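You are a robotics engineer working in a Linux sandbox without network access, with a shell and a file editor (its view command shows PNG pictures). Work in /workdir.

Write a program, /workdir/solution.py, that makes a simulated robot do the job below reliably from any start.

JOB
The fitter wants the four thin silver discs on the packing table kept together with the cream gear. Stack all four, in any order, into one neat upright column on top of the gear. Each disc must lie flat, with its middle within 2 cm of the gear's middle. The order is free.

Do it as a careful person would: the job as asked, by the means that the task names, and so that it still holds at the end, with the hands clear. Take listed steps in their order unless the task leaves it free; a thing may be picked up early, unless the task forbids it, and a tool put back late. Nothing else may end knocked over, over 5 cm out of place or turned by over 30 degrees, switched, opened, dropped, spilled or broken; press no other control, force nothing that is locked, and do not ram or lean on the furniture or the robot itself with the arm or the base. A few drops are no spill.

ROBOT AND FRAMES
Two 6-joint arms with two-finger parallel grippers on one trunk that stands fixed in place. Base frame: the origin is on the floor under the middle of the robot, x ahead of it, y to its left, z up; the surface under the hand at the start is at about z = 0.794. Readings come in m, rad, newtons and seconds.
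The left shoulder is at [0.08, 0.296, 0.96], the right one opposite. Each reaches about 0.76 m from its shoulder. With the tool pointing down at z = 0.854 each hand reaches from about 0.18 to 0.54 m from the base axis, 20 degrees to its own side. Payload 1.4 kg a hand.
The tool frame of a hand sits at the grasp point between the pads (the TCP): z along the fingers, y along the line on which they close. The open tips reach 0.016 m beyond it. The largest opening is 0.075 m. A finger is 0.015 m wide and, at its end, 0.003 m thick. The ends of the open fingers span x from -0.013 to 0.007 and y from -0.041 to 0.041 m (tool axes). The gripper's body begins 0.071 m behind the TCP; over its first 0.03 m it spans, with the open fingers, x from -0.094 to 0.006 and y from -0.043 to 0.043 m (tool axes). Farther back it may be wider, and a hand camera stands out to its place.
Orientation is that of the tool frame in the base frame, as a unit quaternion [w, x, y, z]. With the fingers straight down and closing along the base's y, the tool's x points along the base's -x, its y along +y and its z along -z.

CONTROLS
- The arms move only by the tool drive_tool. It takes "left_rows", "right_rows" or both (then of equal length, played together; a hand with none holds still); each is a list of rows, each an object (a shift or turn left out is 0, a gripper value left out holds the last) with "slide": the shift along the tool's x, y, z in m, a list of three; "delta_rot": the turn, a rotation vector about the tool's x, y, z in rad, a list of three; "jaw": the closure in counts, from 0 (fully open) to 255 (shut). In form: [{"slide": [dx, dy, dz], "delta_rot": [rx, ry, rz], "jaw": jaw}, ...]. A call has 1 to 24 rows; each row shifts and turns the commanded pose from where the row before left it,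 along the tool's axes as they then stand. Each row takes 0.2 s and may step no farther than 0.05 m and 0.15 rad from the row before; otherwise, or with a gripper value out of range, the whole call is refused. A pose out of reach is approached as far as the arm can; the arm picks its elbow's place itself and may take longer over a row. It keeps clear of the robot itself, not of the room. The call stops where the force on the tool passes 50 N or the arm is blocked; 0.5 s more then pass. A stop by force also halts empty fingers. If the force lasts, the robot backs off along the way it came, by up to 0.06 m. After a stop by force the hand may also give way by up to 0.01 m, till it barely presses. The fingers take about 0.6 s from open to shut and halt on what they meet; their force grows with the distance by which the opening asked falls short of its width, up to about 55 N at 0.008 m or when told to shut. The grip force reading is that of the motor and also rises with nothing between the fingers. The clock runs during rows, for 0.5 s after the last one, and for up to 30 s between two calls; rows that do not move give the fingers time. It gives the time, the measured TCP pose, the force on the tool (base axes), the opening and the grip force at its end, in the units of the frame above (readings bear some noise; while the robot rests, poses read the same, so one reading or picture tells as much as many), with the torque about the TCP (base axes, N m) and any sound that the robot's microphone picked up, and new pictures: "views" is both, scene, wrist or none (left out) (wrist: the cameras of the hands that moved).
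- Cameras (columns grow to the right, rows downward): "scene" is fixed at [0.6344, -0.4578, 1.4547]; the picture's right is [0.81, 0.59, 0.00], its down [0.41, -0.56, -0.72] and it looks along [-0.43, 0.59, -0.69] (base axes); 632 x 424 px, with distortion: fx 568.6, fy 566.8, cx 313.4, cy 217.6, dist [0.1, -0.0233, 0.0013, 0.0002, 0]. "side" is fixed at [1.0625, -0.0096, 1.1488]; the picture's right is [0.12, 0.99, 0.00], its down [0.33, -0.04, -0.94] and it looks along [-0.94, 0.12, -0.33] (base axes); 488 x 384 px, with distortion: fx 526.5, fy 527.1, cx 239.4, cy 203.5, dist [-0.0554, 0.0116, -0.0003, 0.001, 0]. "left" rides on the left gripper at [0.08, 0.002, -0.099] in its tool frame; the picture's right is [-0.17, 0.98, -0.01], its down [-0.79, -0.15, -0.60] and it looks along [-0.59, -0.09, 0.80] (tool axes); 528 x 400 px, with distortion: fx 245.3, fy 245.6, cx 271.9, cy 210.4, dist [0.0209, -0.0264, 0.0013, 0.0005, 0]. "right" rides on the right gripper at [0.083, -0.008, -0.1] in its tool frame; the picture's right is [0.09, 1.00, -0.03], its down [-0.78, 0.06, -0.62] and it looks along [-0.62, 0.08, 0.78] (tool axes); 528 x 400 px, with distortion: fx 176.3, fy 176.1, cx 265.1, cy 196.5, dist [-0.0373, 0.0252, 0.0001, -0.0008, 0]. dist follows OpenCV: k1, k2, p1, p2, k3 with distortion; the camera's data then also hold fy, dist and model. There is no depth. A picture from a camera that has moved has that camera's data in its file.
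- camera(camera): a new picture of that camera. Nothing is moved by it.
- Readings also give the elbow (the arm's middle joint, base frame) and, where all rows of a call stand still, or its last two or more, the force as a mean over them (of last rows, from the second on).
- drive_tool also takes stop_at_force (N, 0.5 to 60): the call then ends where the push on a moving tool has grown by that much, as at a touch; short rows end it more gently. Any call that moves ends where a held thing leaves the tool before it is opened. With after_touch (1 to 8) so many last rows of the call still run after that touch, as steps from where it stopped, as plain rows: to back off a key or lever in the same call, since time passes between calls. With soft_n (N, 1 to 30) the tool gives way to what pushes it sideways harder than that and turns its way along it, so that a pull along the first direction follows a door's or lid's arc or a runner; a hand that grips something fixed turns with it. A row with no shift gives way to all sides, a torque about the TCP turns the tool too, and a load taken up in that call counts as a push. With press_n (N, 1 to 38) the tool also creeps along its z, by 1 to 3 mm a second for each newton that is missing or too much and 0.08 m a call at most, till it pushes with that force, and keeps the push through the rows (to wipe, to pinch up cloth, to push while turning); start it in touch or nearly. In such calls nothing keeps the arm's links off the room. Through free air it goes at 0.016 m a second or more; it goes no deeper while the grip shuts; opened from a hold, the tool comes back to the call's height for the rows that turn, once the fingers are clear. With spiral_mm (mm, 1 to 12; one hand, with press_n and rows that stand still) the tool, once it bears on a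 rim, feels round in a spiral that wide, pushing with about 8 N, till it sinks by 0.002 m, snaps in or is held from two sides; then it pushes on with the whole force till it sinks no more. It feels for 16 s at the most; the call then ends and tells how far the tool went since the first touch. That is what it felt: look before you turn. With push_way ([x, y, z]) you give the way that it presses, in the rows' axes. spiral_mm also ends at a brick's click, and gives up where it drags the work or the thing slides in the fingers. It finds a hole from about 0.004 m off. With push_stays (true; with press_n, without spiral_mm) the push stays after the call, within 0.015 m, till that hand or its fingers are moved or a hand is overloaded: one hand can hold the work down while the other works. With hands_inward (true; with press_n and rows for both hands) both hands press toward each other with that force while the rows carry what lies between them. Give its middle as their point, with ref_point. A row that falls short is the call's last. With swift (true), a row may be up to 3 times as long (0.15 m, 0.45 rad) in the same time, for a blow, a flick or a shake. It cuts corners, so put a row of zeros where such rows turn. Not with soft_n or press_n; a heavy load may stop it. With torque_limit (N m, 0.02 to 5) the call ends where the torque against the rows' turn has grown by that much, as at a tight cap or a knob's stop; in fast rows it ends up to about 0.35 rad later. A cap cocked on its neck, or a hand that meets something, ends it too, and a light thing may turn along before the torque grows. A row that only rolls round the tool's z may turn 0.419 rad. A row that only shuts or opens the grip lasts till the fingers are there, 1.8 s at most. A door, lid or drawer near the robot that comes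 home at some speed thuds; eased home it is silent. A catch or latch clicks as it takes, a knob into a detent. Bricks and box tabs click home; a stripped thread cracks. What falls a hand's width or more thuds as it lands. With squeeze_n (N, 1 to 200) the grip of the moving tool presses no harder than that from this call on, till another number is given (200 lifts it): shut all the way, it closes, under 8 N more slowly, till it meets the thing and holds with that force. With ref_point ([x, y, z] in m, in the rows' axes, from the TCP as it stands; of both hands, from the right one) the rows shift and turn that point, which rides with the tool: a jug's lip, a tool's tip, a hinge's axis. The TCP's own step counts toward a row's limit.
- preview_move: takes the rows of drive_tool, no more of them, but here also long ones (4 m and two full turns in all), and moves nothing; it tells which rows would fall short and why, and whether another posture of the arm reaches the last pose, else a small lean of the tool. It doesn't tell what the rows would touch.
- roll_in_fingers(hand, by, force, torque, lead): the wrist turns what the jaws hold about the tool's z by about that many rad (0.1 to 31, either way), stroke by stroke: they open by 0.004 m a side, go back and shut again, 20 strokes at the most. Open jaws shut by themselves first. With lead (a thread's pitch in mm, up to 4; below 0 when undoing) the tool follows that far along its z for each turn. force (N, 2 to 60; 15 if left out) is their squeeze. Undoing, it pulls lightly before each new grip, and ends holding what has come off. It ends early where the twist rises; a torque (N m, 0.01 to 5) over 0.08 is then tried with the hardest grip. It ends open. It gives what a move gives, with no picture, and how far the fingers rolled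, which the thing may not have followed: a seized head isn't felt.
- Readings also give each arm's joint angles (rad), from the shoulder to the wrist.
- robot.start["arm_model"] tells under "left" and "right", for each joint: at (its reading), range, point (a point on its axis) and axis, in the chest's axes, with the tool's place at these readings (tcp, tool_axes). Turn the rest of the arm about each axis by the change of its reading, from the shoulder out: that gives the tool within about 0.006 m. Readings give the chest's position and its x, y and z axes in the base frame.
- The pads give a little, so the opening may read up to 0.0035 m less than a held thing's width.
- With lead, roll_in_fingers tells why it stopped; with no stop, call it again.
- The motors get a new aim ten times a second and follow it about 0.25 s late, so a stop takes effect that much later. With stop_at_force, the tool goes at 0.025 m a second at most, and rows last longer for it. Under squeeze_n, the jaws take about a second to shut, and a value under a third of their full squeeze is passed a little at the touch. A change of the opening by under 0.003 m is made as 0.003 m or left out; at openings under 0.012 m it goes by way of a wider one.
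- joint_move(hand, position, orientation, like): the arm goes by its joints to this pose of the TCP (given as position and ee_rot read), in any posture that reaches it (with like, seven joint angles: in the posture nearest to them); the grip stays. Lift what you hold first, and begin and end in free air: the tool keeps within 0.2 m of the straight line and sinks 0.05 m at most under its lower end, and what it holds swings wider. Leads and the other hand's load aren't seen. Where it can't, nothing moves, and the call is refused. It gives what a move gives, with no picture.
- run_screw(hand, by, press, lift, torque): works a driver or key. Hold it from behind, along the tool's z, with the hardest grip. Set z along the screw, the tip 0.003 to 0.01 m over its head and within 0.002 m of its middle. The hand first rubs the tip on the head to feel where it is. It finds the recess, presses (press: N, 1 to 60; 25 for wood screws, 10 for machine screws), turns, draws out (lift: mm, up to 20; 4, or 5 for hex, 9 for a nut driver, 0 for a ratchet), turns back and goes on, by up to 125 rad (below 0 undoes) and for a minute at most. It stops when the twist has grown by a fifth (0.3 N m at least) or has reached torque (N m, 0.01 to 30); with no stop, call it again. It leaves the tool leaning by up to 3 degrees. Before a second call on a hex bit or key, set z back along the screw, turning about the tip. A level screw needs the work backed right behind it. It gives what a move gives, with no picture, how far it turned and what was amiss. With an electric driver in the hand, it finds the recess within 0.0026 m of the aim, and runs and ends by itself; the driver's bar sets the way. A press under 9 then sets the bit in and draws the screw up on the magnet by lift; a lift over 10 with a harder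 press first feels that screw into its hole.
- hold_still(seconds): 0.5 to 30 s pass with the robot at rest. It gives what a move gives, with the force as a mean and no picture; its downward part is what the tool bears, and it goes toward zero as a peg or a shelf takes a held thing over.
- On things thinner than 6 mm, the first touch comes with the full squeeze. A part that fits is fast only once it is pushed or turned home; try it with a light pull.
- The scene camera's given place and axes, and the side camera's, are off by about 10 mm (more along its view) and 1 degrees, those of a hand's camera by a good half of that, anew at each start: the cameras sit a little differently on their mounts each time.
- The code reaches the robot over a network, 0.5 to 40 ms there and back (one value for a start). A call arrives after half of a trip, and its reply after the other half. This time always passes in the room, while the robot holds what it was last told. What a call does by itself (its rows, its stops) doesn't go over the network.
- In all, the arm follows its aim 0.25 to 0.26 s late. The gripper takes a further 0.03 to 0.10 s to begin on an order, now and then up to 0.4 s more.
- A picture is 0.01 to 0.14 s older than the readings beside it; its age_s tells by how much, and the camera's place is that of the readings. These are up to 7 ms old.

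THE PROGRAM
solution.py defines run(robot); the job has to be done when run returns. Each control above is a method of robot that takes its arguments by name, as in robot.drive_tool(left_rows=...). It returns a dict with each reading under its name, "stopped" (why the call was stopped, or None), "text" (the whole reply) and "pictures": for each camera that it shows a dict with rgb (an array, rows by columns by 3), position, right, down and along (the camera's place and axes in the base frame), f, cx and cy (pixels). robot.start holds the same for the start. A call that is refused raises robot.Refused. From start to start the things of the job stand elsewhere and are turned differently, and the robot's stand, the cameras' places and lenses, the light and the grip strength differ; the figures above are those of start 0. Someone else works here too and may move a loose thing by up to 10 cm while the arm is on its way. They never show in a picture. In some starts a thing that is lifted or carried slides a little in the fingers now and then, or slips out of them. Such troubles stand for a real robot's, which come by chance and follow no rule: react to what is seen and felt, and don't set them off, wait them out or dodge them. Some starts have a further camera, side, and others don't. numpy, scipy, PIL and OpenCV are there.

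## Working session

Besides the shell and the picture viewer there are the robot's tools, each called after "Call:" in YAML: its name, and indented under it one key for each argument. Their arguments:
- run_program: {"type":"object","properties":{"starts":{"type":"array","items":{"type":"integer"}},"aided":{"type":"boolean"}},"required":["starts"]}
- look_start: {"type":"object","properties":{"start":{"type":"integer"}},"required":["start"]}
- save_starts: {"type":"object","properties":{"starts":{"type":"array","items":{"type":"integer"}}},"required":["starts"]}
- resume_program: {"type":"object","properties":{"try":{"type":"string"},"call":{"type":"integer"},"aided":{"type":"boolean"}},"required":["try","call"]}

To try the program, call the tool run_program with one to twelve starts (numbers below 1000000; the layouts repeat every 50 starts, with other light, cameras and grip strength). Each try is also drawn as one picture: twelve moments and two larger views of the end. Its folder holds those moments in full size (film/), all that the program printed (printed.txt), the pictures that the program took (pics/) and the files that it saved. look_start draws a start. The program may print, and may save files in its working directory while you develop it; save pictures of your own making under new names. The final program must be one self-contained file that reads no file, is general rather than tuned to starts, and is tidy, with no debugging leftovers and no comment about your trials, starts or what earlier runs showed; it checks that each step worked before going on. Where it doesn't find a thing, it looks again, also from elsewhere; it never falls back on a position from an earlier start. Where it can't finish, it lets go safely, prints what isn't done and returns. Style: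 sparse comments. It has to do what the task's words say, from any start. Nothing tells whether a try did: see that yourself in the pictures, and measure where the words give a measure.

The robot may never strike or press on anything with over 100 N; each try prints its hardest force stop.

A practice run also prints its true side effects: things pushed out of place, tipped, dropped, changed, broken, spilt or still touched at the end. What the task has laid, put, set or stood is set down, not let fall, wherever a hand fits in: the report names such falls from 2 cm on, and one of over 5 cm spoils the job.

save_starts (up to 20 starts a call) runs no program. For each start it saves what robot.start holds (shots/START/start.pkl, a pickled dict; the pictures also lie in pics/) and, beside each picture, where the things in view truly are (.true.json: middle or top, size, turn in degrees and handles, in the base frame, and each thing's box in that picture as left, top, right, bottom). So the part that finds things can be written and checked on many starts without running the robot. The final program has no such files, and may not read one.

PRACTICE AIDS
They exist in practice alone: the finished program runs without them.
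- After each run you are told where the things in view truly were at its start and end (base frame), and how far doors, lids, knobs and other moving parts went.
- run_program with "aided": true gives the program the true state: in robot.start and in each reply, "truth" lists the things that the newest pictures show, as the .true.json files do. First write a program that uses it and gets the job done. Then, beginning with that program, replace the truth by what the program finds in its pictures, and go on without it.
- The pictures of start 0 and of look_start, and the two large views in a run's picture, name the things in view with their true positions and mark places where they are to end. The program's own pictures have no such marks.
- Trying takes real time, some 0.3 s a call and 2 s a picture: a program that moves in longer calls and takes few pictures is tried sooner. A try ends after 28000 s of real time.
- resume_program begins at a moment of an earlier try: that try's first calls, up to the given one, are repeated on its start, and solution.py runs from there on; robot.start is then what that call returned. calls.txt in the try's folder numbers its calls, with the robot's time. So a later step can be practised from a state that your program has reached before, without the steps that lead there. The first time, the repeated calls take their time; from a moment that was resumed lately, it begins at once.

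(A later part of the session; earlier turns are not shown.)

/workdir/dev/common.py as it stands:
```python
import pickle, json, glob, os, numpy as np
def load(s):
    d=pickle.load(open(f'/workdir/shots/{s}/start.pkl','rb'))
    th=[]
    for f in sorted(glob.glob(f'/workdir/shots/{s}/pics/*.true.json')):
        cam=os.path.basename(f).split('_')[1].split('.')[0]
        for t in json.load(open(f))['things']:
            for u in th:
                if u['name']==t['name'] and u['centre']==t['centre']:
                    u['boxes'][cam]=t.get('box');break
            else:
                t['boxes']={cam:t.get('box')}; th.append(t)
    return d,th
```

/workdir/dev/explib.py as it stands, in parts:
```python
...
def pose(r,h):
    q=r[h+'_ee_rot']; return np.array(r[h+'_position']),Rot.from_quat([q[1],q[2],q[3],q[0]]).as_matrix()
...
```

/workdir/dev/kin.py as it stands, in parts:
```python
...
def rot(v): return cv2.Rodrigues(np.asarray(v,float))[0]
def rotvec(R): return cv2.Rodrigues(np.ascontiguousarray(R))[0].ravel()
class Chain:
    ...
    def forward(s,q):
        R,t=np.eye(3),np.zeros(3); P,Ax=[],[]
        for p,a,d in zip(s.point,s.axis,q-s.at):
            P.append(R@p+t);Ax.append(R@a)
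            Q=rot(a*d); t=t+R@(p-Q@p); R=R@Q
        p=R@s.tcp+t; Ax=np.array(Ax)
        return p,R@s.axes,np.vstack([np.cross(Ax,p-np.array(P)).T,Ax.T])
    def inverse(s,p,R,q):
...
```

Call:
run_program:
  starts: [0]
  aided: true

```text
start 0: the program ran to its end; ended at 159 s after 171 calls; force stops 0; side effects: none; picture: runs/005_start0/film.png
truly, at the start (base frame, m): tension disc middle [0.427, 0.218, 0.796], turned 77.0 degrees; nylon change gear middle [0.48, 0.103, 0.805], turned -51.0 degrees; tension disc middle [0.3, -0.115, 0.796], turned 18.0 degrees; tension disc middle [0.509, 0.218, 0.796], turned -17.0 degrees; tension disc middle [0.541, -0.002, 0.796], turned -106.0 degrees; wax ring middle [0.592, 0.118, 0.813], turned -92.0 degrees
truly, at the end (base frame, m): tension disc middle [0.474, 0.085, 0.818], turned 68.0 degrees; nylon change gear middle [0.48, 0.103, 0.805], turned -51.0 degrees; tension disc middle [0.305, -0.11, 0.796], turned 15.0 degrees; tension disc middle [0.479, 0.091, 0.823], turned -31.0 degrees; tension disc middle [0.481, 0.1, 0.828], turned -102.0 degrees; wax ring middle [0.592, 0.118, 0.813], turned -92.0 degrees
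pick [14.9, 12.6, 10.4, 8.5, 6.3, 4.3, 3.3, 3.1, 3.1, 2.8] xyerr [-0.2 -0.2]
closed 0.0382 16.4 [0.427, 0.22, 0.796] 0 [0.794, 0.799] [0.4265 0.216  0.8133]
over 0.0382 1 [0.0067 0.0085 0.0168]
place [15.3, 10.4, 8.5, 8.6, 6.8, 4.7, 4.0, 4.0, 3.6, 3.5] xyerr [ 1.1 -0.5]
g [0.48  0.103] [([0.481, 0.103, 0.818], 0, [0.816, 0.821])]
pick [30.9, 27.1, 24.5, 18.9, 15.3, 10.6, 9.9, 9.8, 9.7, 9.6] xyerr [-0.2 -0.6]
closed 0.0 42.4 [0.305, -0.11, 0.796] 0 [0.794, 0.799] [ 0.2976 -0.114   0.82  ]
over 0.0 0 [0.0138 0.0002 0.0606]
place [8.1, 6.9, 4.9, 3.5, 3.3, 3.5, 3.1, 3.1, 2.9, 2.5] xyerr [-0.1  0.5]
g [0.48  0.103] [([0.476, 0.089, 0.818], 0, [0.816, 0.821])]
pick [14.5, 13.8, 12.0, 10.0, 7.3, 5.2, 3.9, 3.9, 3.5, 3.2] xyerr [-0.1  0.2]
closed 0.0388 16.3 [0.509, 0.221, 0.796] 0 [0.794, 0.799] [0.5087 0.2171 0.8142]
over 0.0388 0 [0.0051 0.0092 0.0176]
place [5.4, 4.0, 2.6, -0.4, -0.7, -0.7, -1.1, -1.0, -1.3, -1.5] xyerr [0.7 0.1]
g [0.48  0.103] [([0.474, 0.085, 0.818], 0, [0.816, 0.821]), ([0.481, 0.098, 0.823], 0, [0.821, 0.826])]
pick [37.0, 30.1, 28.4, 23.5, 22.6, 16.5, 12.0, 11.6, 11.4, 11.4] xyerr [ 2.9 -3.2]
closed 0.0396 16.1 [0.545, 0.005, 0.796] 0 [0.794, 0.799] [ 0.5427 -0.0045  0.8218]
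over 0.0396 3 [0.0148 0.0072 0.0201]
place [13.3, 12.8, 10.7, 10.0, 8.3, 5.7, 5.2, 5.1, 5.0, 5.0] xyerr [ 2.9 -1.3]
g [0.48  0.103] [([0.474, 0.085, 0.818], 0, [0.816, 0.821]), ([0.479, 0.091, 0.823], 0, [0.821, 0.826]), ([0.481, 0.1, 0.828], 0, [0.826, 0.831])]
it found no way there; nothing moved
```

```bash
cd /workdir/dev; cat > r.py <<'EOF'
from explib import *
import cv2
L=pickle.load(open(f'../runs/005_start0/log.pkl','rb'))
tip=[l for l in L if l[0]=='tip'][0][4]['pictures']['scene']['rgb'][:,:,::-1]
P=[cv2.resize(l[4]['pictures']['left']['rgb'][130:250,200:370,::-1],None,fx=2,fy=2,interpolation=cv2.INTER_CUBIC) for l in L if l[0] in('closed','over','placed','open')]
im=np.vstack([np.hstack(P[i*4:i*4+4]) for i in (0,2,3)])
sd=cv2.imread(sorted(__import__('glob').glob('../runs/005_start0/pics/*side.png'))[-1])
sd=cv2.resize(sd[250:356,180:362],None,fx=4,fy=4,interpolation=cv2.INTER_CUBIC)
cv2.imwrite('m.png',np.vstack([im,np.hstack([tip,sd])]))
EOF
python r.py
```

```text
Traceback (most recent call last):
  File "/workdir/dev/r.py", line 6, in <module>
    im=np.vstack([np.hstack(P[i*4:i*4+4]) for i in (0,2,3)])
                  ~~~~~~~~~^^^^^^^^^^^^^^
    return _nx.concatenate(arrs, 1, dtype=dtype, casting=casting)
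           ~~~~~~~~~~~~~~~^^^^^^^^^^^^^^^^^^^^^^^^^^^^^^^^^^^^^^^
ValueError: need at least one array to concatenate
```

View /workdir/dev/m.png

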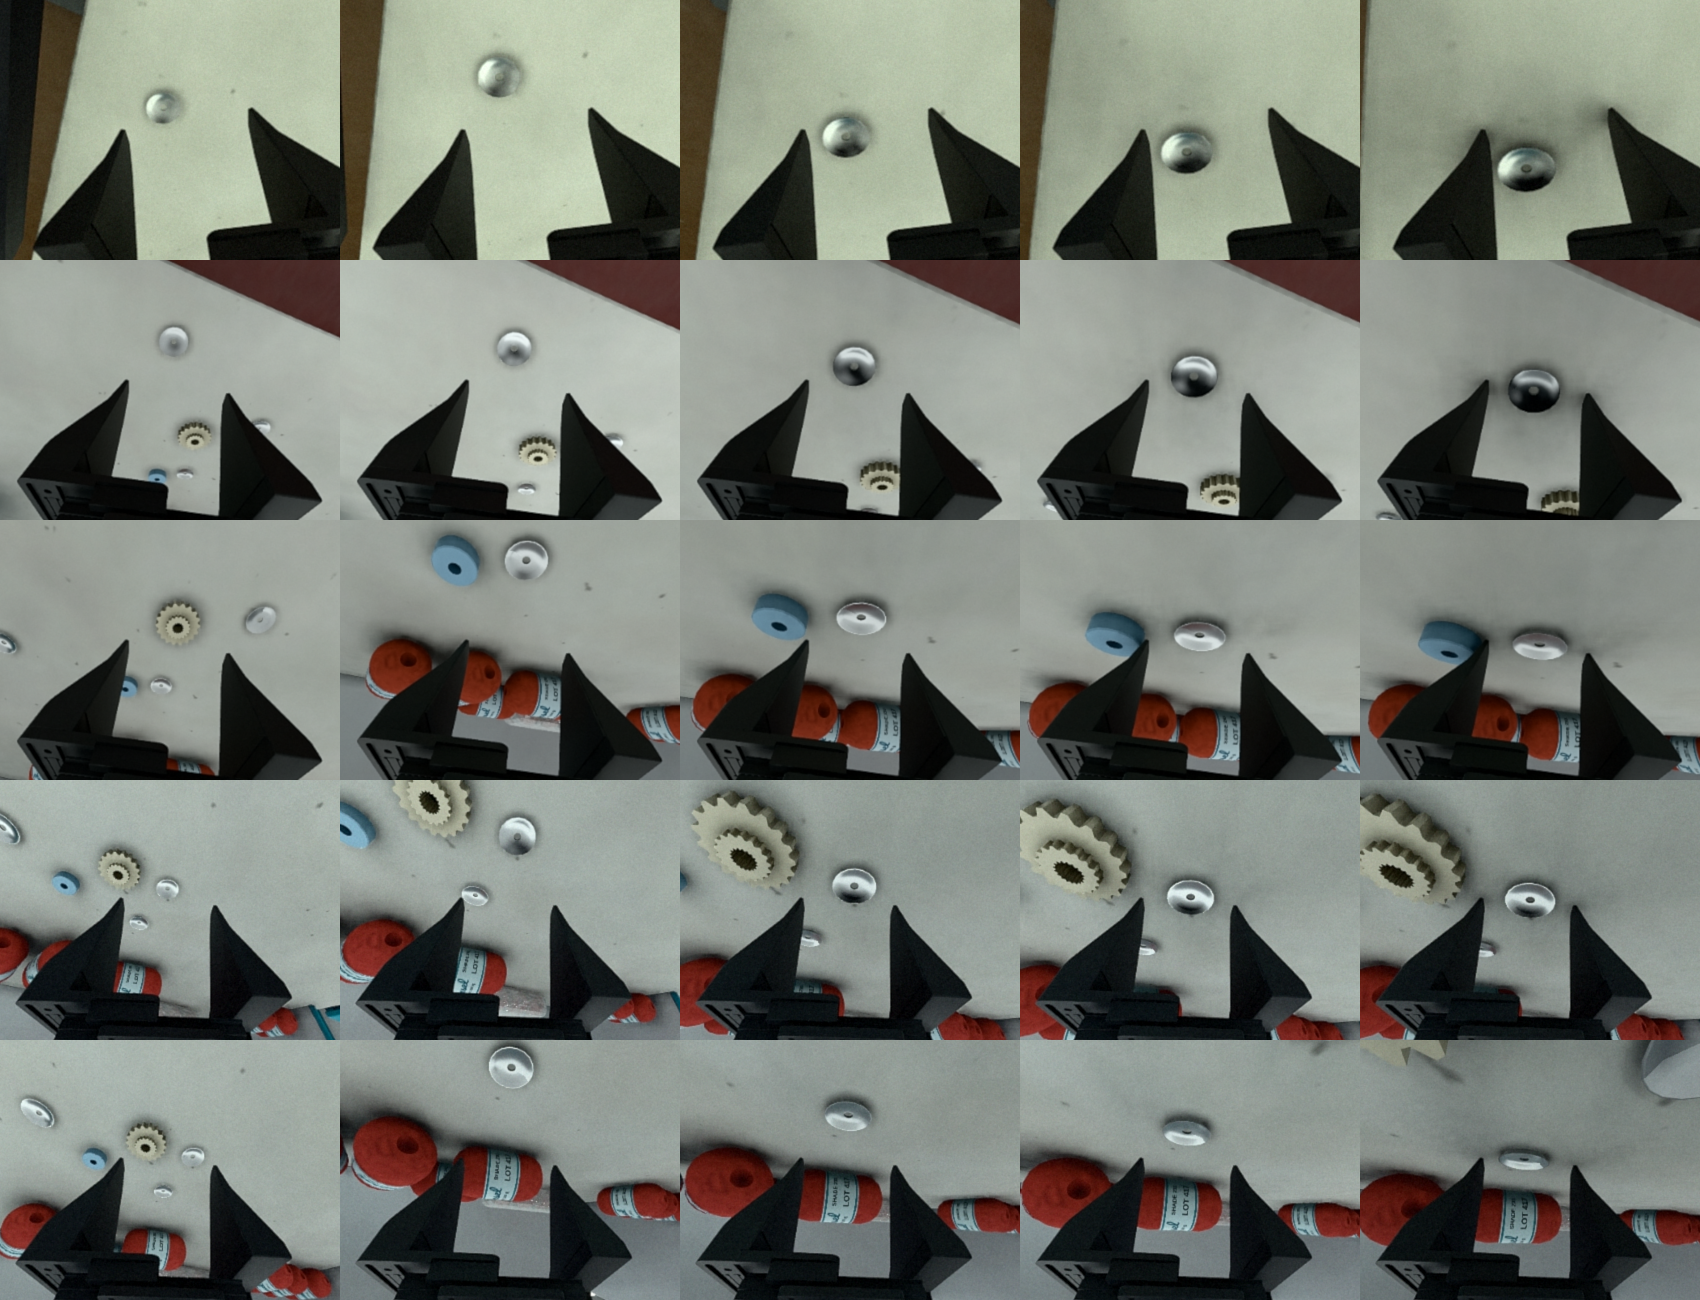

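```bash
cd /workdir/dev; sed -i "s/'closed'/'close'/" r.py; python r.py
```

```text
(no output)
```

View /workdir/dev/m.png

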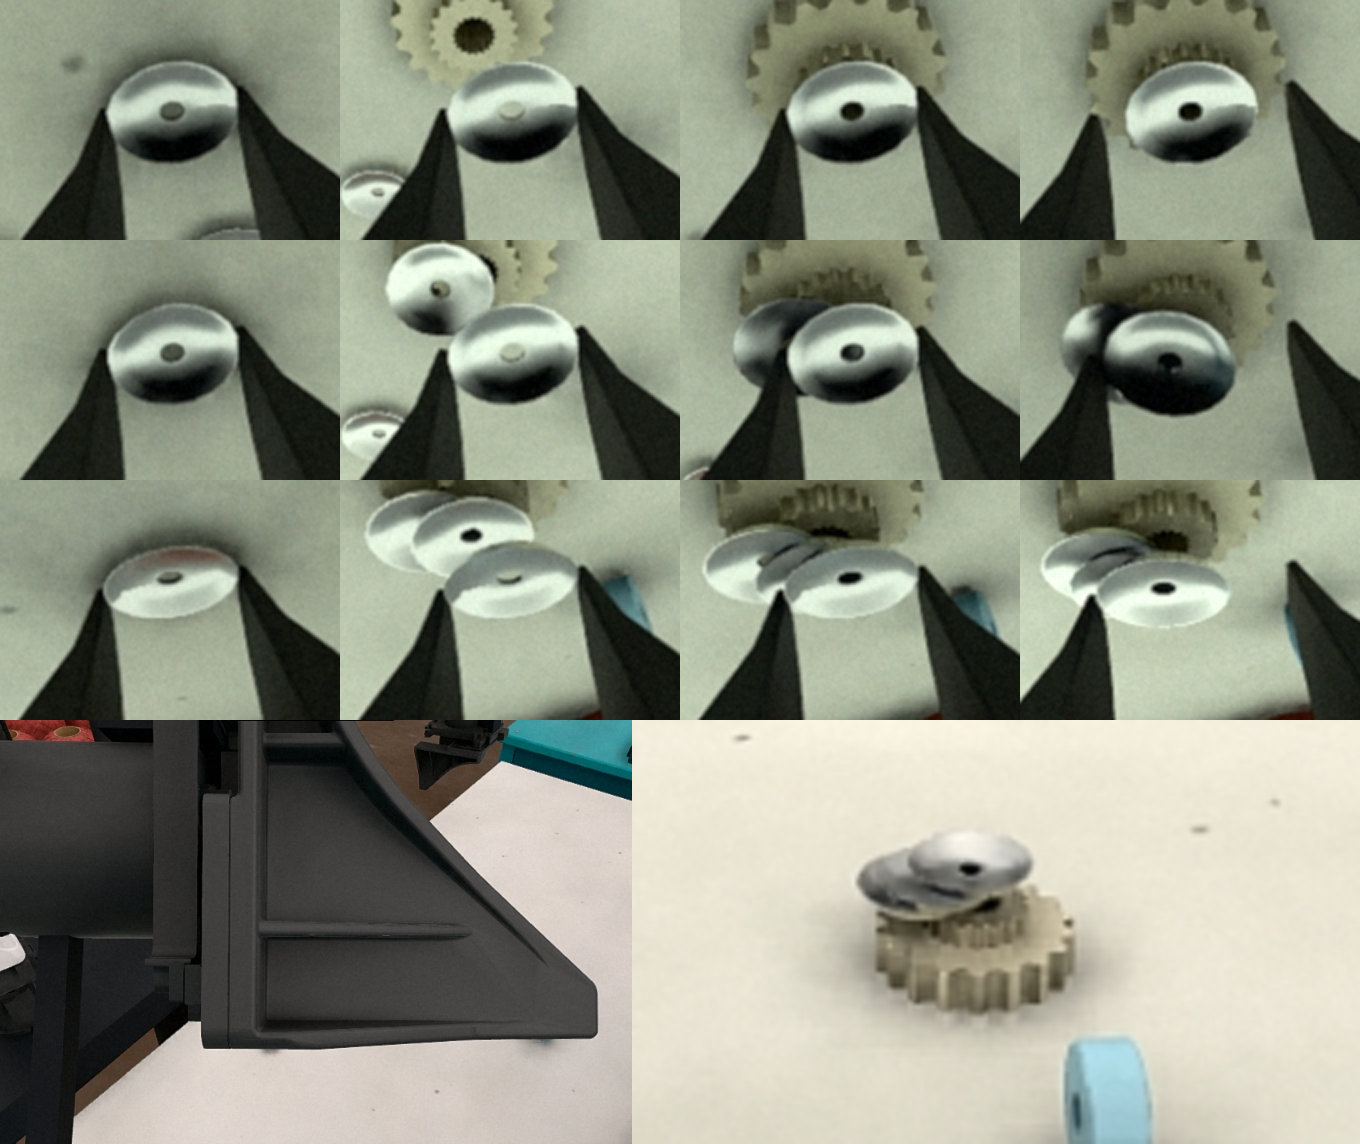

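```bash
cd /workdir/dev; cat > vis0.py <<'EOF'
import numpy as np, cv2
from scipy import ndimage
from kin import rot, rotvec
DISC_R, DISC_H = 0.0195, 0.005
class View:
    def __init__(s,p):
        s.rgb=p['rgb']; s.img=s.rgb.astype(np.float32)
        s.K=np.array([[p['f'],0,p['cx']],[0,p.get('fy',p['f']),p['cy']],[0,0,1.]]); s.dist=np.array(p.get('dist',np.zeros(5)),float)
        s.pos=np.array(p['position'],float); u,_,v=np.linalg.svd(np.c_[p['right'],p['down'],p['along']]); s.axes=u@v
    def pixels(s,c):
        z=np.maximum(c[...,2],1e-4); x,y=c[...,0]/z,c[...,1]/z
        k1,k2,p1,p2,k3=s.dist; r=np.minimum(x*x+y*y,2.5); k=1+r*(k1+r*(k2+r*k3))
        return np.stack([s.K[0,0]*(x*k+2*p1*x*y+p2*(r+2*x*x))+s.K[0,2],s.K[1,1]*(y*k+p1*(r+2*y*y)+2*p2*x*y)+s.K[1,2]],-1)
    def project(s,P): return s.pixels((np.asarray(P)-s.pos)@s.axes)
    def sample(s,img,uv,mode=cv2.INTER_CUBIC):
        return cv2.remap(img,uv.astype(np.float32),None,mode,borderMode=cv2.BORDER_REPLICATE)
A=np.linspace(0,2*np.pi,72,endpoint=False); RING=np.c_[np.cos(A),np.sin(A),0*A]
def normals(uv):
    t=np.roll(uv,-1,-2)-np.roll(uv,1,-2); n=np.stack([t[...,1],-t[...,0]],-1); n/=np.linalg.norm(n,axis=-1,keepdims=True)+1e-9
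    return n*np.sign(((uv-uv.mean(-2,keepdims=True))*n).sum((-1,-2),keepdims=True))
def trace(v,uv,free=None):
    """snap an ellipse-like outline to the image"""
    img=cv2.GaussianBlur(v.img,(0,0),0.6)
    S=np.arange(-4,4.01,.25)
    for sig in (2,1.5,1,.8,.6,.6):
        n=normals(uv); pts=uv[:,None]+S[None,:,None]*n[:,None]
        prof=ndimage.gaussian_filter1d(v.sample(img,pts),0.6,axis=0,mode='wrap')
        g=np.linalg.norm(np.gradient(prof,axis=1),axis=2)*4/1.73
        E=np.maximum(g-ndimage.gaussian_filter1d(g,6,axis=1),0)
        W=E**2*np.exp(-S**2/2/sig**2); off=(W*S).sum(1)/(W.sum(1)+1e-9); st=np.sqrt(W.max(1)); w=st/(st+3)
        d=(uv-uv.mean(0)); d=d/np.abs(d).max()
        J=np.c_[n,n[:,0]*d[:,0],n[:,1]*d[:,1],n[:,0]*d[:,1]+n[:,1]*d[:,0]]
        x=np.zeros(5)
        for k in range(3):
            ww=w/(1+((off-J@x)/(.6*sig))**2); x=np.linalg.solve(J.T@(J*ww[:,None])+0.1*np.eye(5),J.T@(ww*off))
        raw=uv+n*off[:,None]
        uv=uv+x[:2]+np.c_[x[2]*d[:,0]+x[4]*d[:,1],x[3]*d[:,1]+x[4]*d[:,0]]
    return uv,raw,ww
EOF
cat > a1.py <<'EOF'
from explib import *
from kin import *
from vis0 import *
from scipy.optimize import least_squares
import sys
tiles=[]
for run in sys.argv[1:]:
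  L=pickle.load(open(f'../runs/{run}/log.pkl','rb')); st=L[0][4]
  for hand in ('left','right'):
    ch=Chain(st,hand); obs=[]
    for tag,h,cp,cR,r in L[1:]:
        if h!=hand or hand not in r['pictures'] or tag=='touch': continue
        v=View(r['pictures'][h]); m,M=pose(r,h); q=ch.inverse(m,M,np.array(r[h+'_joint angles'])[ch.used])
        for t in r['truth']:
            if 'disc' not in t['name']: continue
            c=np.array(t['centre']); c[2]=t['foot_top_z'][1]
            if ((c-v.pos)@v.axes)[2]<.05: continue
            uv=v.project(c+DISC_R*RING); u=uv.mean(0)
            if not(60<u[0]<470 and 30<u[1]<300) or np.ptp(uv,axis=0).max()<22: continue
            g=cv2.GaussianBlur(v.img.mean(2),(0,0),1); gx,gy=cv2.Sobel(g,-1,1,0)/8,cv2.Sobel(g,-1,0,1)/8; mg=gx*gx+gy*gy+9
            F=np.dstack([(gx*gx-gy*gy)/mg,2*gx*gy/mg]); n=normals(uv); N=np.c_[n[:,0]**2-n[:,1]**2,2*n[:,0]*n[:,1]]
            sh=np.mgrid[-24:25,-24:25].reshape(2,-1).T; best=(-1,)
            for sc in (.92,1,1.08):
                U=u+(uv-u)*sc; s=(v.sample(F,U[None]+sh[:,None],1)*N).sum(2).mean(1)
                if s.max()>best[0]: best=(s.max(),U+sh[s.argmax()])
            if best[0]<.55: continue
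            uv,raw,w=trace(v,best[1])
            if v.sample(g,(uv+3*normals(uv))[None]).min()<50: continue
            obs.append((v,q,m,M,c,uv,tag))
    if len(obs)<8: continue
    def grav(q):
        p,R,J=ch.forward(q); p2=p-0.15*R[:,2]-0.044*R[:,0]
        return (J[:3]+np.cross(J[3:].T,p2-p).T)[2]
    def truepose(x,q):
        dq=x[:6].copy(); dq[1:4]+=x[12:15]*grav(q)[1:4]
        return ch.forward(q+dq)[:2]
    def res(x,flex):
        out=[]
        for v,q,m,M,c,uv,tag in obs:
            p,R=truepose(x,q); cpos=p+R@(M.T@(v.pos-m)+x[6:9]); cax=R@M.T@v.axes@rot(x[9:12])
            U=v.pixels((c+(DISC_R+x[15])*RING-cpos)@cax)
            ma,mb=cv2.moments(U.astype(np.float32)),cv2.moments(uv.astype(np.float32))
            f=lambda m:np.array([m['m10']/m['m00'],m['m01']/m['m00'],4*np.sqrt(m['mu20']/m['m00']),4*np.sqrt(m['mu02']/m['m00'])])
            out.append(f(ma)-f(mb))
        return np.r_[np.ravel(out),.5*x[:6]/.05,.5*x[6:9]/.005,.5*x[9:12]/.01,.5*x[12:15]/flex,x[15]/.002]
    for flex in (1e-5,.1):
        def jac(x,flex):
            r0=res(x,flex); return np.array([(res(x+2e-4*e,flex)-r0)/2e-4 for e in np.eye(16)]).T
        s=least_squares(res,np.zeros(16),jac,args=(flex,),loss='soft_l1',max_nfev=15); x=s.x
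        print(run,hand,len(obs),'med abs',np.median(np.abs(s.fun[:-16].reshape(-1,4)),0).round(2),'off',np.degrees(x[:6]).round(1),'cam',(x[6:9]*1e3).round(1),np.degrees(x[9:12]).round(1),'flex',x[12:15].round(3),'dr',round(x[15]*1e3,2))
    seen=set()
    for v,q,m,M,c,uv,tag in obs:
        if tag=='hover0.05' and id(v) not in seen:
            seen.add(id(v)); p,R=truepose(x,q); y=M[:,1]; fw=np.cross(y,[0,0,1]); e=np.degrees(rotvec(R@M.T))
            print('    ',q.round(2),((p-m)*1e3).round(1),'roll %.1f pitch %.1f yaw %.1f'%(e@fw,e@y,e[2]))
EOF
python a1.py 004_start0 004_start5 004_start10
```

```text
004_start0 left 33 med abs [1.03 1.18 0.56 0.66] off [-1.5  3.  -1.9  6.3  0.9  0.3] cam [-16.3  -6.7 -24.7] [-2.3  0.9  0.7] flex [-0.  0. -0.] dr 0.77
004_start0 left 33 med abs [0.86 1.07 0.51 0.69] off [-1.6  1.6  0.5  8.7  1.2  0.3] cam [-22.5  -7.4 -20.6] [-4.5  1.   0.9] flex [-0.048  0.151 -0.136] dr 0.78
     [ 0.21  0.65  1.46  1.02  1.57 -0.01] [-28.9  19.2  -1.9] roll 1.0 pitch 9.8 yaw 1.8
     [ 1.04  0.98  0.85  1.27  1.57 -0.  ] [-4.6 37.  -7. ] roll 1.0 pitch 9.9 yaw 1.8
     [ 0.14  0.94  0.93  1.27  1.58 -0.04] [-31.3  18.9  -5. ] roll 0.7 pitch 10.0 yaw 1.8
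     [ 0.54  0.95  0.93  0.81  1.57 -0.02] [-21.   32.7 -23.1] roll 0.7 pitch 10.0 yaw 2.3
     [ 0.41  0.89  0.94  1.31  1.58 -0.03] [-24.5  26.   -4.3] roll 0.8 pitch 9.9 yaw 1.8
004_start5 right 25 med abs [0.56 0.91 0.78 0.54] off [-0.5  0.8  0.1 -0.4 -1.2 -1. ] cam [-2.3 -3.6 -8.7] [-0.1  0.   0.1] flex [-0. -0.  0.] dr 0.23
004_start5 right 25 med abs [0.58 1.02 0.65 0.5 ] off [-0.5 -4.3  2.1 -0.8 -1.2 -1. ] cam [-5.8 -4.  -2.6] [0.1 0.  0.1] flex [-0.12   0.012 -0.132] dr 0.26
     [-0.87  1.    0.88  1.25  1.57 -0.  ] [-3.3  1.9  0. ] roll 1.2 pitch 0.1 yaw 0.5
     [-1.28  0.32  2.01  0.79  1.57 -0.  ] [-1.1  4.9  3.3] roll 1.2 pitch -1.0 yaw 0.5
     [-1.15  1.1   0.78  0.76  1.57 -0.01] [-4.4  3.8 -4.1] roll 0.6 pitch 0.8 yaw 1.0
     [-1.62  1.07  0.82  0.68  1.57 -0.01] [-2.3  5.6 -4.5] roll 0.5 pitch 0.9 yaw 1.0
     [-1.13  1.03  0.79  1.33  1.57  0.  ] [-2.5  2.4 -0.1] roll 1.3 pitch 0.2 yaw 0.5Traceback (most recent call last):
  File "/workdir/dev/a1.py", line 49, in <module>
    s=least_squares(res,np.zeros(16),jac,args=(flex,),loss='soft_l1',max_nfev=15); x=s.x
    return func(*args, **kwargs)
    vector_fun = VectorFunction(
        fun_wrapped,
    ...<6 lines>...
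        workers=workers
    )
    self._update_fun()
    ~~~~~~~~~~~~~~~~^^
    self.f = self.fun_wrapped(xp_copy(self.x))
             ~~~~~~~~~~~~~~~~^^^^^^^^^^^^^^^^^
    return np.atleast_1d(self.fun(x))
                         ~~~~~~~~^^^
    return self.f(x, *self.args, **self.kwargs)
           ~~~~~~^^^^^^^^^^^^^^^^^^^^^^^^^^^^^^
  File "/workdir/dev/a1.py", line 40, in res
    p,R=truepose(x,q); cpos=p+R@(M.T@(v.pos-m)+x[6:9]); cax=R@M.T@v.axes@rot(x[9:12])
        ~~~~~~~~^^^^^
  File "/workdir/dev/a1.py", line 35, in truepose
    dq=x[:6].copy(); dq[1:4]+=x[12:15]*grav(q)[1:4]
                                       ~~~~^^^
  File "/workdir/dev/a1.py", line 32, in grav
    p,R,J=ch.forward(q); p2=p-0.15*R[:,2]-0.044*R[:,0]
          ~~~~~~~~~~^^^
  File "/workdir/dev/kin.py", line 16, in forward
    for p,a,d in zip(s.point,s.axis,q-s.at):
                                    ~^~~~~
TypeError: unsupported operand type(s) for -: 'NoneType' and 'float'
```

```bash
cd /workdir/dev; cat >> vis0.py <<'EOF'
def rays(v,uv):
    u=cv2.undistortPoints(np.asarray(uv,float).reshape(-1,1,2),v.K,v.dist).reshape(-1,2)
    d=np.c_[u,np.ones(len(u))]@v.axes.T
    return d/np.linalg.norm(d,axis=1)[:,None]
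TIP=np.array([0.006,0,0.016])
def tip_shift(v,m,M,width,dbg=None):
    cam=M.T@(v.pos-m); los=TIP-cam; los[1]=0; los/=np.linalg.norm(los)
    side=np.array([0,1.,0]); out=np.cross(side,los)
    step=2e-4; a=np.arange(-.022,.022,step); b=np.arange(-.025,.02,step)
    grey=v.img.mean(2); seen=[];model=[]
    for sg in (-1,1):
        tip=TIP+side*sg*(width/2+.002)
        P=tip+a[None,:,None]*side+b[:,None,None]*out
        patch=v.sample(grey,v.project(m+P@M.T))
        lo,hi=np.percentile(patch,[1,70])
        if hi<2.2*lo+25: return None
        n,lab=cv2.connectedComponents((patch<(lo+hi)/2).astype(np.uint8))
        cnt=np.bincount(lab[0],minlength=n);cnt[0]=0
        mask=lab==cnt.argmax(); I,J=np.nonzero(mask); top=I.max()
        near=I>top-.002/step; wd=np.ptp(J[near])*step
        if dbg is not None: dbg.append((sg,cv2.getRectSubPix(mask.astype(np.float32),(200,200),(J[near].mean(),float(top-60))),wd))
        if top>len(b)-5 or wd>.007: return None
        seen.append(tip+a[0]*side+J[near].mean()*step*side+b[top]*out); model.append(tip)
    d=np.array(seen)-cam; d/=np.linalg.norm(d,axis=1)[:,None]
    Q=np.eye(3)-d[:,:,None]*d[:,None]
    c=np.linalg.solve(Q.sum(0),np.einsum('nij,nj->i',Q,np.array(model)))
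    e=seen[1]-seen[0]
    return np.r_[(c-cam)@np.c_[out,side,los]*1e3,np.degrees(e@out/e[1])],c-cam
EOF
cat > r.py <<'EOF'
from common import *
from explib import *
from vis0 import *
X=[];D=[]
for s in range(40):
    d,th=load(s)
    for h in ('left','right'):
        dbg=[];x=tip_shift(View(d['pictures'][h]),*pose(d,h),d[h+'_width'],dbg)
        if x is not None: X.append(x[0]);D+=dbg
X=np.array(X);print(len(X),X.mean(0),np.median(X,0),X.std(0),np.abs(X).max(0),np.percentile([d[2] for d in D],[0,50,100]))
cv2.imwrite('z.png',np.hstack([np.mean([d[1] for d in D if d[0]==sg],0) for sg in (-1,1)])[::-1]*255)
for run in ('005_start0','004_start5','004_start10'):
    L=pickle.load(open(f'../runs/{run}/log.pkl','rb'))
    for tag,h,cp,cR,r in [l for l in L[1:] if l[1] in l[4]['pictures']][:10]:
        x=tip_shift(View(r['pictures'][h]),*pose(r,h),r[h+'_width']); print(run,tag,r[h+'_width'],None if x is None else x[0].round(2))
EOF
python r.py
```

```text
71 [-1.0506  1.0318  1.0423 -0.0217] [0.1102 1.2159 0.5526 0.    ] [4.0165 3.5731 7.5242 0.4844] [ 8.9108  8.3331 21.8523  2.3659] [0.003  0.004  0.0056]
005_start0 close 0.0382 [-15.58   6.09 -30.24  13.25]
005_start0 lift 0.0382 [-9.32  1.75 -9.89  0.29]
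005_start0 over 0.0382 [-8.79  1.62 -9.95  0.  ]
005_start0 placed 0.0382 [ -9.46   1.46 -10.33   0.  ]
005_start0 open 0.0573 [ -9.5    1.61 -12.79   0.2 ]
005_start0 lift 0.0573 [ -9.34   1.85 -11.95   0.41]
005_start0 close 0.0 None
005_start0 lift 0.0 [ -0.37  -1.48 132.94   0.  ]
005_start0 over 0.0 [ 2694.23  -961.66 44492.24    -0.  ]
005_start0 placed 0.0 [ -0.04  -1.64 137.74   0.  ]
004_start5 high 0.075 [-4.18 -6.71 -2.83  0.15]
004_start5 hover0.1 0.075 [-4.09 -6.81 -3.01  0.  ]
004_start5 hover0.05 0.075 [-4.09 -6.69 -2.96  0.  ]
004_start5 hover0.03 0.075 [-4.49 -6.48 -2.84  0.  ]
004_start5 touch 0.0749 [-4.3  -6.82 -3.42 -0.3 ]
004_start5 high 0.075 [-4.18 -6.5  -2.54 -0.15]
004_start5 hover0.1 0.075 [-4.29 -6.58 -2.91  0.  ]
004_start5 hover0.05 0.075 [-4.08 -6.49 -2.75  0.  ]
004_start5 hover0.03 0.075 [-4.29 -6.61 -2.92  0.  ]
004_start5 touch 0.0749 [-4.19 -6.73 -3.03 -0.15]
004_start10 high 0.0749 [-1.94  1.78  4.05 -0.56]
004_start10 hover0.1 0.0749 [-1.84  2.02  4.36 -0.7 ]
004_start10 hover0.05 0.0749 [-1.94  1.66  4.38 -0.56]
004_start10 hover0.03 0.0749 [-2.13  1.77  4.29 -0.56]
004_start10 touch 0.0749 [-2.14  2.13  3.86 -0.57]
004_start10 high 0.0749 [-2.33  2.08  4.19 -0.56]
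004_start10 hover0.1 0.0749 [-1.94  1.75  4.27 -0.56]
004_start10 hover0.05 0.0749 [-2.14  1.67  4.1  -0.56]
004_start10 hover0.03 0.0749 [-2.33  2.18  3.95 -0.56]
004_start10 touch 0.0749 [-2.26  1.69  2.64 -0.43][ WARN:0@1.439] global loadsave.cpp:1063 imwrite_ Unsupported depth image for selected encoder is fallbacked to CV_8U.
```

View /workdir/dev/z.png

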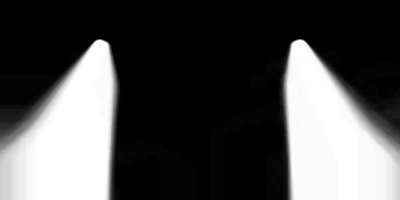

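```bash
cd /workdir/dev; cat > a1.py <<'EOF'
from explib import *
from kin import *
from vis0 import *
from scipy.optimize import least_squares
import sys
tiles=[]
def feat(U):
    m=cv2.moments(U.astype(np.float32)); C=np.array([[m['mu20'],m['mu11']],[m['mu11'],m['mu02']]])/m['m00']; w,V=np.linalg.eigh(C); S=4*V@np.diag(np.sqrt(w))@V.T
    return np.array([m['m10']/m['m00'],m['m01']/m['m00'],S[0,0],S[1,1],S[0,1]])
for run in sys.argv[1:]:
  L=pickle.load(open(f'../runs/{run}/log.pkl','rb')); st=L[0][4]
  for hand in ('left','right'):
    ch=Chain(st,hand); obs=[]
    X=[tip_shift(View(r['pictures'][h]),*pose(r,h),r[h+'_width']) for tag,h,cp,cR,r in L[1:] if h==hand and h in r['pictures']]
    if not X: continue
    shift=np.median([x[1] for x in X if x is not None],0)
    for tag,h,cp,cR,r in L[1:]:
        if h!=hand or hand not in r['pictures']: continue
        v=View(r['pictures'][h]); m,M=pose(r,h); q=np.array(r[h+'_joint angles'])[ch.used]; v.pos+=M@shift
        for t in r['truth']:
            if 'disc' not in t['name']: continue
            c=np.array(t['centre']); c[2]=t['foot_top_z'][1]
            if ((c-v.pos)@v.axes)[2]<.05: continue
            uv=v.project(c+DISC_R*RING); u=uv.mean(0)
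            if not(60<u[0]<470 and 30<u[1]<300) or np.ptp(uv,axis=0).max()<22: continue
            g=cv2.GaussianBlur(v.img.mean(2),(0,0),1); gx,gy=cv2.Sobel(g,-1,1,0)/8,cv2.Sobel(g,-1,0,1)/8; mg=gx*gx+gy*gy+9
            F=np.dstack([(gx*gx-gy*gy)/mg,2*gx*gy/mg]); n=normals(uv); N=np.c_[n[:,0]**2-n[:,1]**2,2*n[:,0]*n[:,1]]
            sh=np.mgrid[-24:25,-24:25].reshape(2,-1).T; best=(-1,)
            for sc in (.95,1):
                U=u+(uv-u)*sc; s=(v.sample(F,U[None]+sh[:,None],1)*N).sum(2).mean(1)
                if s.max()>best[0]: best=(s.max(),U+sh[s.argmax()])
            if best[0]<.55: continue
            uv,raw,w=trace(v,best[1])
            if v.sample(g,(uv+3*normals(uv))[None]).min()<50: continue
            obs.append((v,q,m,M,c,uv,tag))
            if np.linalg.norm(c-m)<.07:
                u=uv.mean(0);T=cv2.resize(cv2.getRectSubPix(v.rgb,(70,50),tuple(u)),None,fx=3,fy=3,interpolation=cv2.INTER_CUBIC)
                for p in (uv[::3]-u+[34.5,24.5]+.5)*3-.5: T[int(round(np.clip(p[1],0,149))),int(round(np.clip(p[0],0,209)))]=(255,0,0)
                tiles.append(T[:,:,::-1])
    def grav(q):
        p,R,J=ch.forward(q); p2=p-0.15*R[:,2]-0.044*R[:,0]
        return (J[:3]+np.cross(J[3:].T,p2-p).T)[2]
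    pre={id(o[1]):(ch.forward(o[1])[2],grav(o[1])) for o in obs}
    def truepose(x,q,m,M):
        J,g=pre[id(q)]
        dq=x[:6].copy(); dq[1:4]+=x[12:15]*g[1:4]; e=J@dq
        return m+e[:3]+x[6:9]+M@x[16:19],rot(e[3:])@M@rot(x[9:12])
    def res(x,S):
        out=[]
        for v,q,m,M,c,uv,tag in obs:
            p,R=truepose(x,q,m,M); cpos=p+R@(M.T@(v.pos-m)); cax=R@M.T@v.axes
            out.append(feat(v.pixels((c+(DISC_R+x[15])*RING-cpos)@cax))-feat(uv))
        return np.r_[np.ravel(out),.4*x/S]
    for name,S in (('joint',[.05]*6+[1e-5]*3+[.01]*3+[1e-5]*3+[.002]+[.001]*3),('joint+flex',[.05]*6+[1e-5]*3+[.01]*3+[.1]*3+[.002]+[.001]*3),('all',[.05]*6+[.02]*3+[.01]*3+[.1]*3+[.002]+[.001]*3)):
        def jac(x,S):
            r0=res(x,S); return np.array([(res(x+2e-4*e,S)-r0)/2e-4 for e in np.eye(19)]).T
        s=least_squares(res,np.zeros(19),jac,args=(np.array(S),),loss='soft_l1',max_nfev=25,x_scale=np.array(S)); x=s.x
        print(run,hand,name,len(obs),'med',np.median(np.abs(s.fun[:-19].reshape(-1,5)),0).round(2),'off',np.degrees(x[:6]).round(1),'base',(x[6:9]*1e3).round(1),'tool',(x[16:]*1e3).round(1),np.degrees(x[9:12]).round(1),'flex',x[12:15].round(3),'dr',round(x[15]*1e3,2))
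    for v,q,m,M,c,uv,tag in obs:
        if np.linalg.norm(c-m)<.07:
            p,R=truepose(x,q,m,M); y=M[:,1]; fw=np.cross(y,[0,0,1]); e=np.degrees(rotvec(R@M.T))
            def r1(z):
                Q=rot(z[3]*fw+z[4]*y); return feat(v.pixels((c+(DISC_R+x[15])*RING-(m+z[:3]+Q@(v.pos-m)))@Q@v.axes))-feat(uv)
            z=np.zeros(5)
            for i in range(4): z=z-np.linalg.solve(np.array([(r1(z+3e-4*e_)-r1(z))/3e-4 for e_ in np.eye(5)]).T,r1(z))
            B=np.c_[fw,y,[0,0,1]]
            print('  %-9s'%tag,q[:4].round(2),((p-m)@B*1e3).round(1),'rpy %.1f %.1f %.1f'%(e@fw,e@y,e[2]),'| single',(z[:3]@B*1e3).round(1),np.degrees(z[3:]).round(1))
tiles+=[tiles[0]*0]*(-len(tiles)%6)
cv2.imwrite('m.png',np.vstack([np.hstack(tiles[i:i+6]) for i in range(0,len(tiles),6)]))
EOF
python a1.py 004_start0 004_start5 004_start10
```

```text
004_start0 left joint 36 med [1.55 0.89 0.53 0.43 0.27] off [-1.3  3.1 -2.4  5.  -1.2  0.2] base [ 0. -0.  0.] tool [-13.5   0.  -12.4] [-2.7 -0.9 -0.1] flex [ 0.  0. -0.] dr 0.55
004_start0 left joint+flex 36 med [1.56 0.9  0.52 0.42 0.25] off [-1.3  2.9 -1.4  5.3 -1.2  0.2] base [ 0. -0.  0.] tool [-12.9  -0.1  -9.7] [-2.7 -0.9 -0. ] flex [ 0.001  0.094 -0.312] dr 0.56
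004_start0 left all 36 med [0.65 0.76 0.33 0.53 0.2 ] off [ 0.9  2.8 -1.9  6.2  3.6  1.5] base [16.2 -4.1  7.1] tool [-0.   2.   0.2] [ 2.4 -1.9 -0.4] flex [ 0.003  0.053 -0.117] dr 0.35
  hover0.05 [0.22 0.64 1.47 1.02] [0.3 4.9 3.1] rpy 1.2 4.4 1.1 | single [0.7 6.9 3.4] [-0.4  5.7]
  hover0.03 [0.22 0.67 1.51 0.95] [-0.1  4.9  2.8] rpy 1.2 4.4 1.1 | single [-0.8  5.1  2.4] [1.1 3.5]
  touch     [0.22 0.72 1.54 0.87] [-0.6  4.9  2.3] rpy 1.2 4.4 1.1 | single [-0.5  5.1  3.2] [1.2 4.4]
  hover0.05 [1.04 0.98 0.86 1.27] [-7.6 16.2 -0.2] rpy 1.2 4.3 1.2 | single [-10.5  16.5  -1.7] [1.3 2.5]
  hover0.03 [1.04 0.98 0.94 1.19] [-7.7 16.2 -0.3] rpy 1.2 4.3 1.2 | single [-9.  15.8 -2.5] [2.9 2.4]
  touch     [1.04 0.99 1.03 1.07] [-8.  16.1 -1. ] rpy 1.2 4.4 1.2 | single [-8.4 16.4 -0.8] [2.6 3.1]
  hover0.05 [0.14 0.94 0.93 1.27] [-2.1  2.6  1.1] rpy 1.0 4.5 1.1 | single [-3.2  2.3  3.3] [0.8 4.7]
  hover0.03 [0.14 0.94 0.98 1.21] [-2.2  2.6  0.8] rpy 1.0 4.5 1.1 | single [-2.8  2.3  3.5] [1.7 4.5]
  hover0.05 [0.54 0.95 0.94 0.81] [ -3.    7.5 -10.3] rpy 0.2 4.5 1.5 | single [-1.5  9.6 -9.8] [0.5 5.5]
  hover0.03 [0.54 0.96 0.99 0.74] [ -2.9   7.4 -10.7] rpy 0.2 4.5 1.5 | single [-1.2  9.2 -8.4] [1.1 5.9]
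004_start5 right joint 27 med [0.42 0.51 0.47 0.56 0.3 ] off [-0.5  0.8 -0.  -0.4 -1.8 -0.8] base [ 0. -0.  0.] tool [-0.3  0.6 -2.9] [ 0.5  0.  -0.2] flex [-0. -0. -0.] dr 0.02
004_start5 right joint+flex 27 med [0.35 0.51 0.56 0.49 0.28] off [-0.5 -3.1  1.6 -1.4 -1.8 -0.8] base [ 0. -0. -0.] tool [-0.2  0.5  1.5] [ 0.5  0.8 -0.2] flex [-0.088  0.003 -0.148] dr 0.07
004_start5 right all 27 med [0.43 0.4  0.57 0.66 0.29] off [-0.5 -3.4  1.2 -0.6 -0.5 -0.9] base [ 5.4  1.7 -2. ] tool [ 0.2 -0.8  2.5] [-0.8  0.4  0.1] flex [-0.101  0.017 -0.041] dr 0.01
  hover0.05 [-0.87  1.    0.88  1.25] [ 1.5  1.3 -3.4] rpy 1.3 0.1 0.4 | single [ 0.2  0.7 -1.9] [ 2.  -0.7]
  hover0.03 [-0.87  1.01  0.94  1.18] [ 1.4  1.3 -3.4] rpy 1.3 0.1 0.4 | single [ 0.7  0.7 -2.4] [ 2.2 -1.1]
  touch     [-0.87  1.04  0.98  1.11] [ 1.4  1.3 -3.4] rpy 1.3 0.1 0.4 | single [ 0.5  1.3 -1.8] [ 2.1 -1.2]
  hover0.05 [-1.28  0.33  2.01  0.8 ] [-0.7  3.2 -0.4] rpy 1.3 -0.9 0.4 | single [ 0.4  0.9 -2.3] [ 3.3 -0.5]
  hover0.03 [-1.28  0.37  2.05  0.72] [-0.5  3.2 -0.2] rpy 1.3 -0.9 0.4 | single [ 0.5  1.7 -1.5] [3.3 0.1]
  touch     [-1.28  0.42  2.08  0.64] [-0.3  3.2 -0.1] rpy 1.3 -0.9 0.4 | single [ 0.4  2.8 -1.7] [ 2.1 -1.6]
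  hover0.05 [-1.15  1.09  0.78  0.75] [ 0.4  0.6 -5.5] rpy 0.7 0.5 0.9 | single [ 2.7 -0.3 -6.8] [1.1 1.5]
  hover0.03 [-1.15  1.09  0.85  0.68] [ 0.3  0.6 -5.4] rpy 0.7 0.5 0.9 | single [ 1.9 -0.7 -5.9] [0.9 1.3]
  hover0.05 [-1.62  1.06  0.82  0.68] [-2.1  0.2 -5.6] rpy 0.6 0.5 1.0 | single [ 1.3  0.1 -9.5] [1.1 1.4]
004_start10 right joint 20 med [1.32 0.75 1.77 0.87 0.67] off [ 1.3 -0.6  1.9 -3.3  3.7  0.1] base [-0. -0. -0.] tool [ 0.4 -2.4 -3.1] [-4.1 -1.8  0.5] flex [-0. -0. -0.] dr -0.26
004_start10 right joint+flex 20 med [1.   0.65 1.28 0.4  0.68] off [ 1.3 -5.5  4.7 -4.6  3.9  0. ] base [-0. -0. -0.] tool [ 0.7 -1.9  0.6] [-4.1 -1.2  0.6] flex [-0.116  0.058 -0.329] dr -0.0
004_start10 right all 20 med [1.26 0.99 1.1  1.44 0.37] off [  0.1 -18.2   9.6  -3.5  -1.   -0.8] base [ -9.3  -6.6 -47.9] tool [-1.2  1.  -2.9] [ 0.7  1.3 -0.3] flex [-0.37   0.366 -0.301] dr -0.12
  hover0.03 [0.39 1.11 0.77 1.13] [4.  1.6 0.2] rpy 0.0 -5.4 1.2 | single [ 8.4  0.1 -4.6] [-1.1 -4.9]
  touch     [0.39 1.1  0.82 1.06] [4.3 1.7 0.8] rpy -0.0 -5.4 1.2 | single [ 8.   1.3 -2.7] [-1.  -5.6]
  hover0.05 [-0.35  0.58  1.64  0.9 ] [ 2.5 -5.5 -3.8] rpy 0.1 -7.6 1.2 | single [ 1.9 -4.9 -0.8] [-0.2 -5.1]
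  hover0.03 [-0.35  0.62  1.67  0.84] [ 3.8 -5.5 -3.6] rpy 0.1 -7.4 1.2 | single [ 2.5 -4.4 -0.7] [-0.6 -5.3]
  touch     [-0.36  0.64  1.69  0.79] [ 4.7 -5.6 -3.5] rpy 0.1 -7.3 1.2 | single [ 2.7 -4.8 -0.6] [-0.6 -6.3]
  hover0.05 [0.3  1.04 0.88 0.63] [-1.2  0.9  9.3] rpy -0.4 -4.9 1.1 | single [-6.5  5.2 17.1] [ -2.8 -11.8]
  hover0.03 [0.3  1.06 0.92 0.58] [-0.1  0.9  9.2] rpy -0.4 -4.9 1.1 | single [-8.7  2.9 17.8] [ -0.5 -11.1]
  touch     [0.3  1.1  0.95 0.5 ] [1.4 0.9 9.1] rpy -0.4 -4.8 1.1 | single [-0.3  2.5 14.5] [-1.3 -8.2]
  hover0.05 [-0.1   1.1   0.75  1.21] [ 6.  -3.4 -0.9] rpy 0.1 -5.5 1.2 | single [ 8.6 -3.9 -5.2] [-1.1 -5.1]
  hover0.03 [-0.1   1.1   0.81  1.14] [ 6.9 -3.4 -0.7] rpy 0.0 -5.5 1.2 | single [ 8.1 -3.6 -4.3] [-1.4 -5.9]
  touch     [-0.1   1.09  0.85  1.1 ] [ 7.  -3.4 -0.3] rpy 0.0 -5.5 1.2 | single [ 7.3 -4.4 -2.2] [-1.1 -5.7]
```

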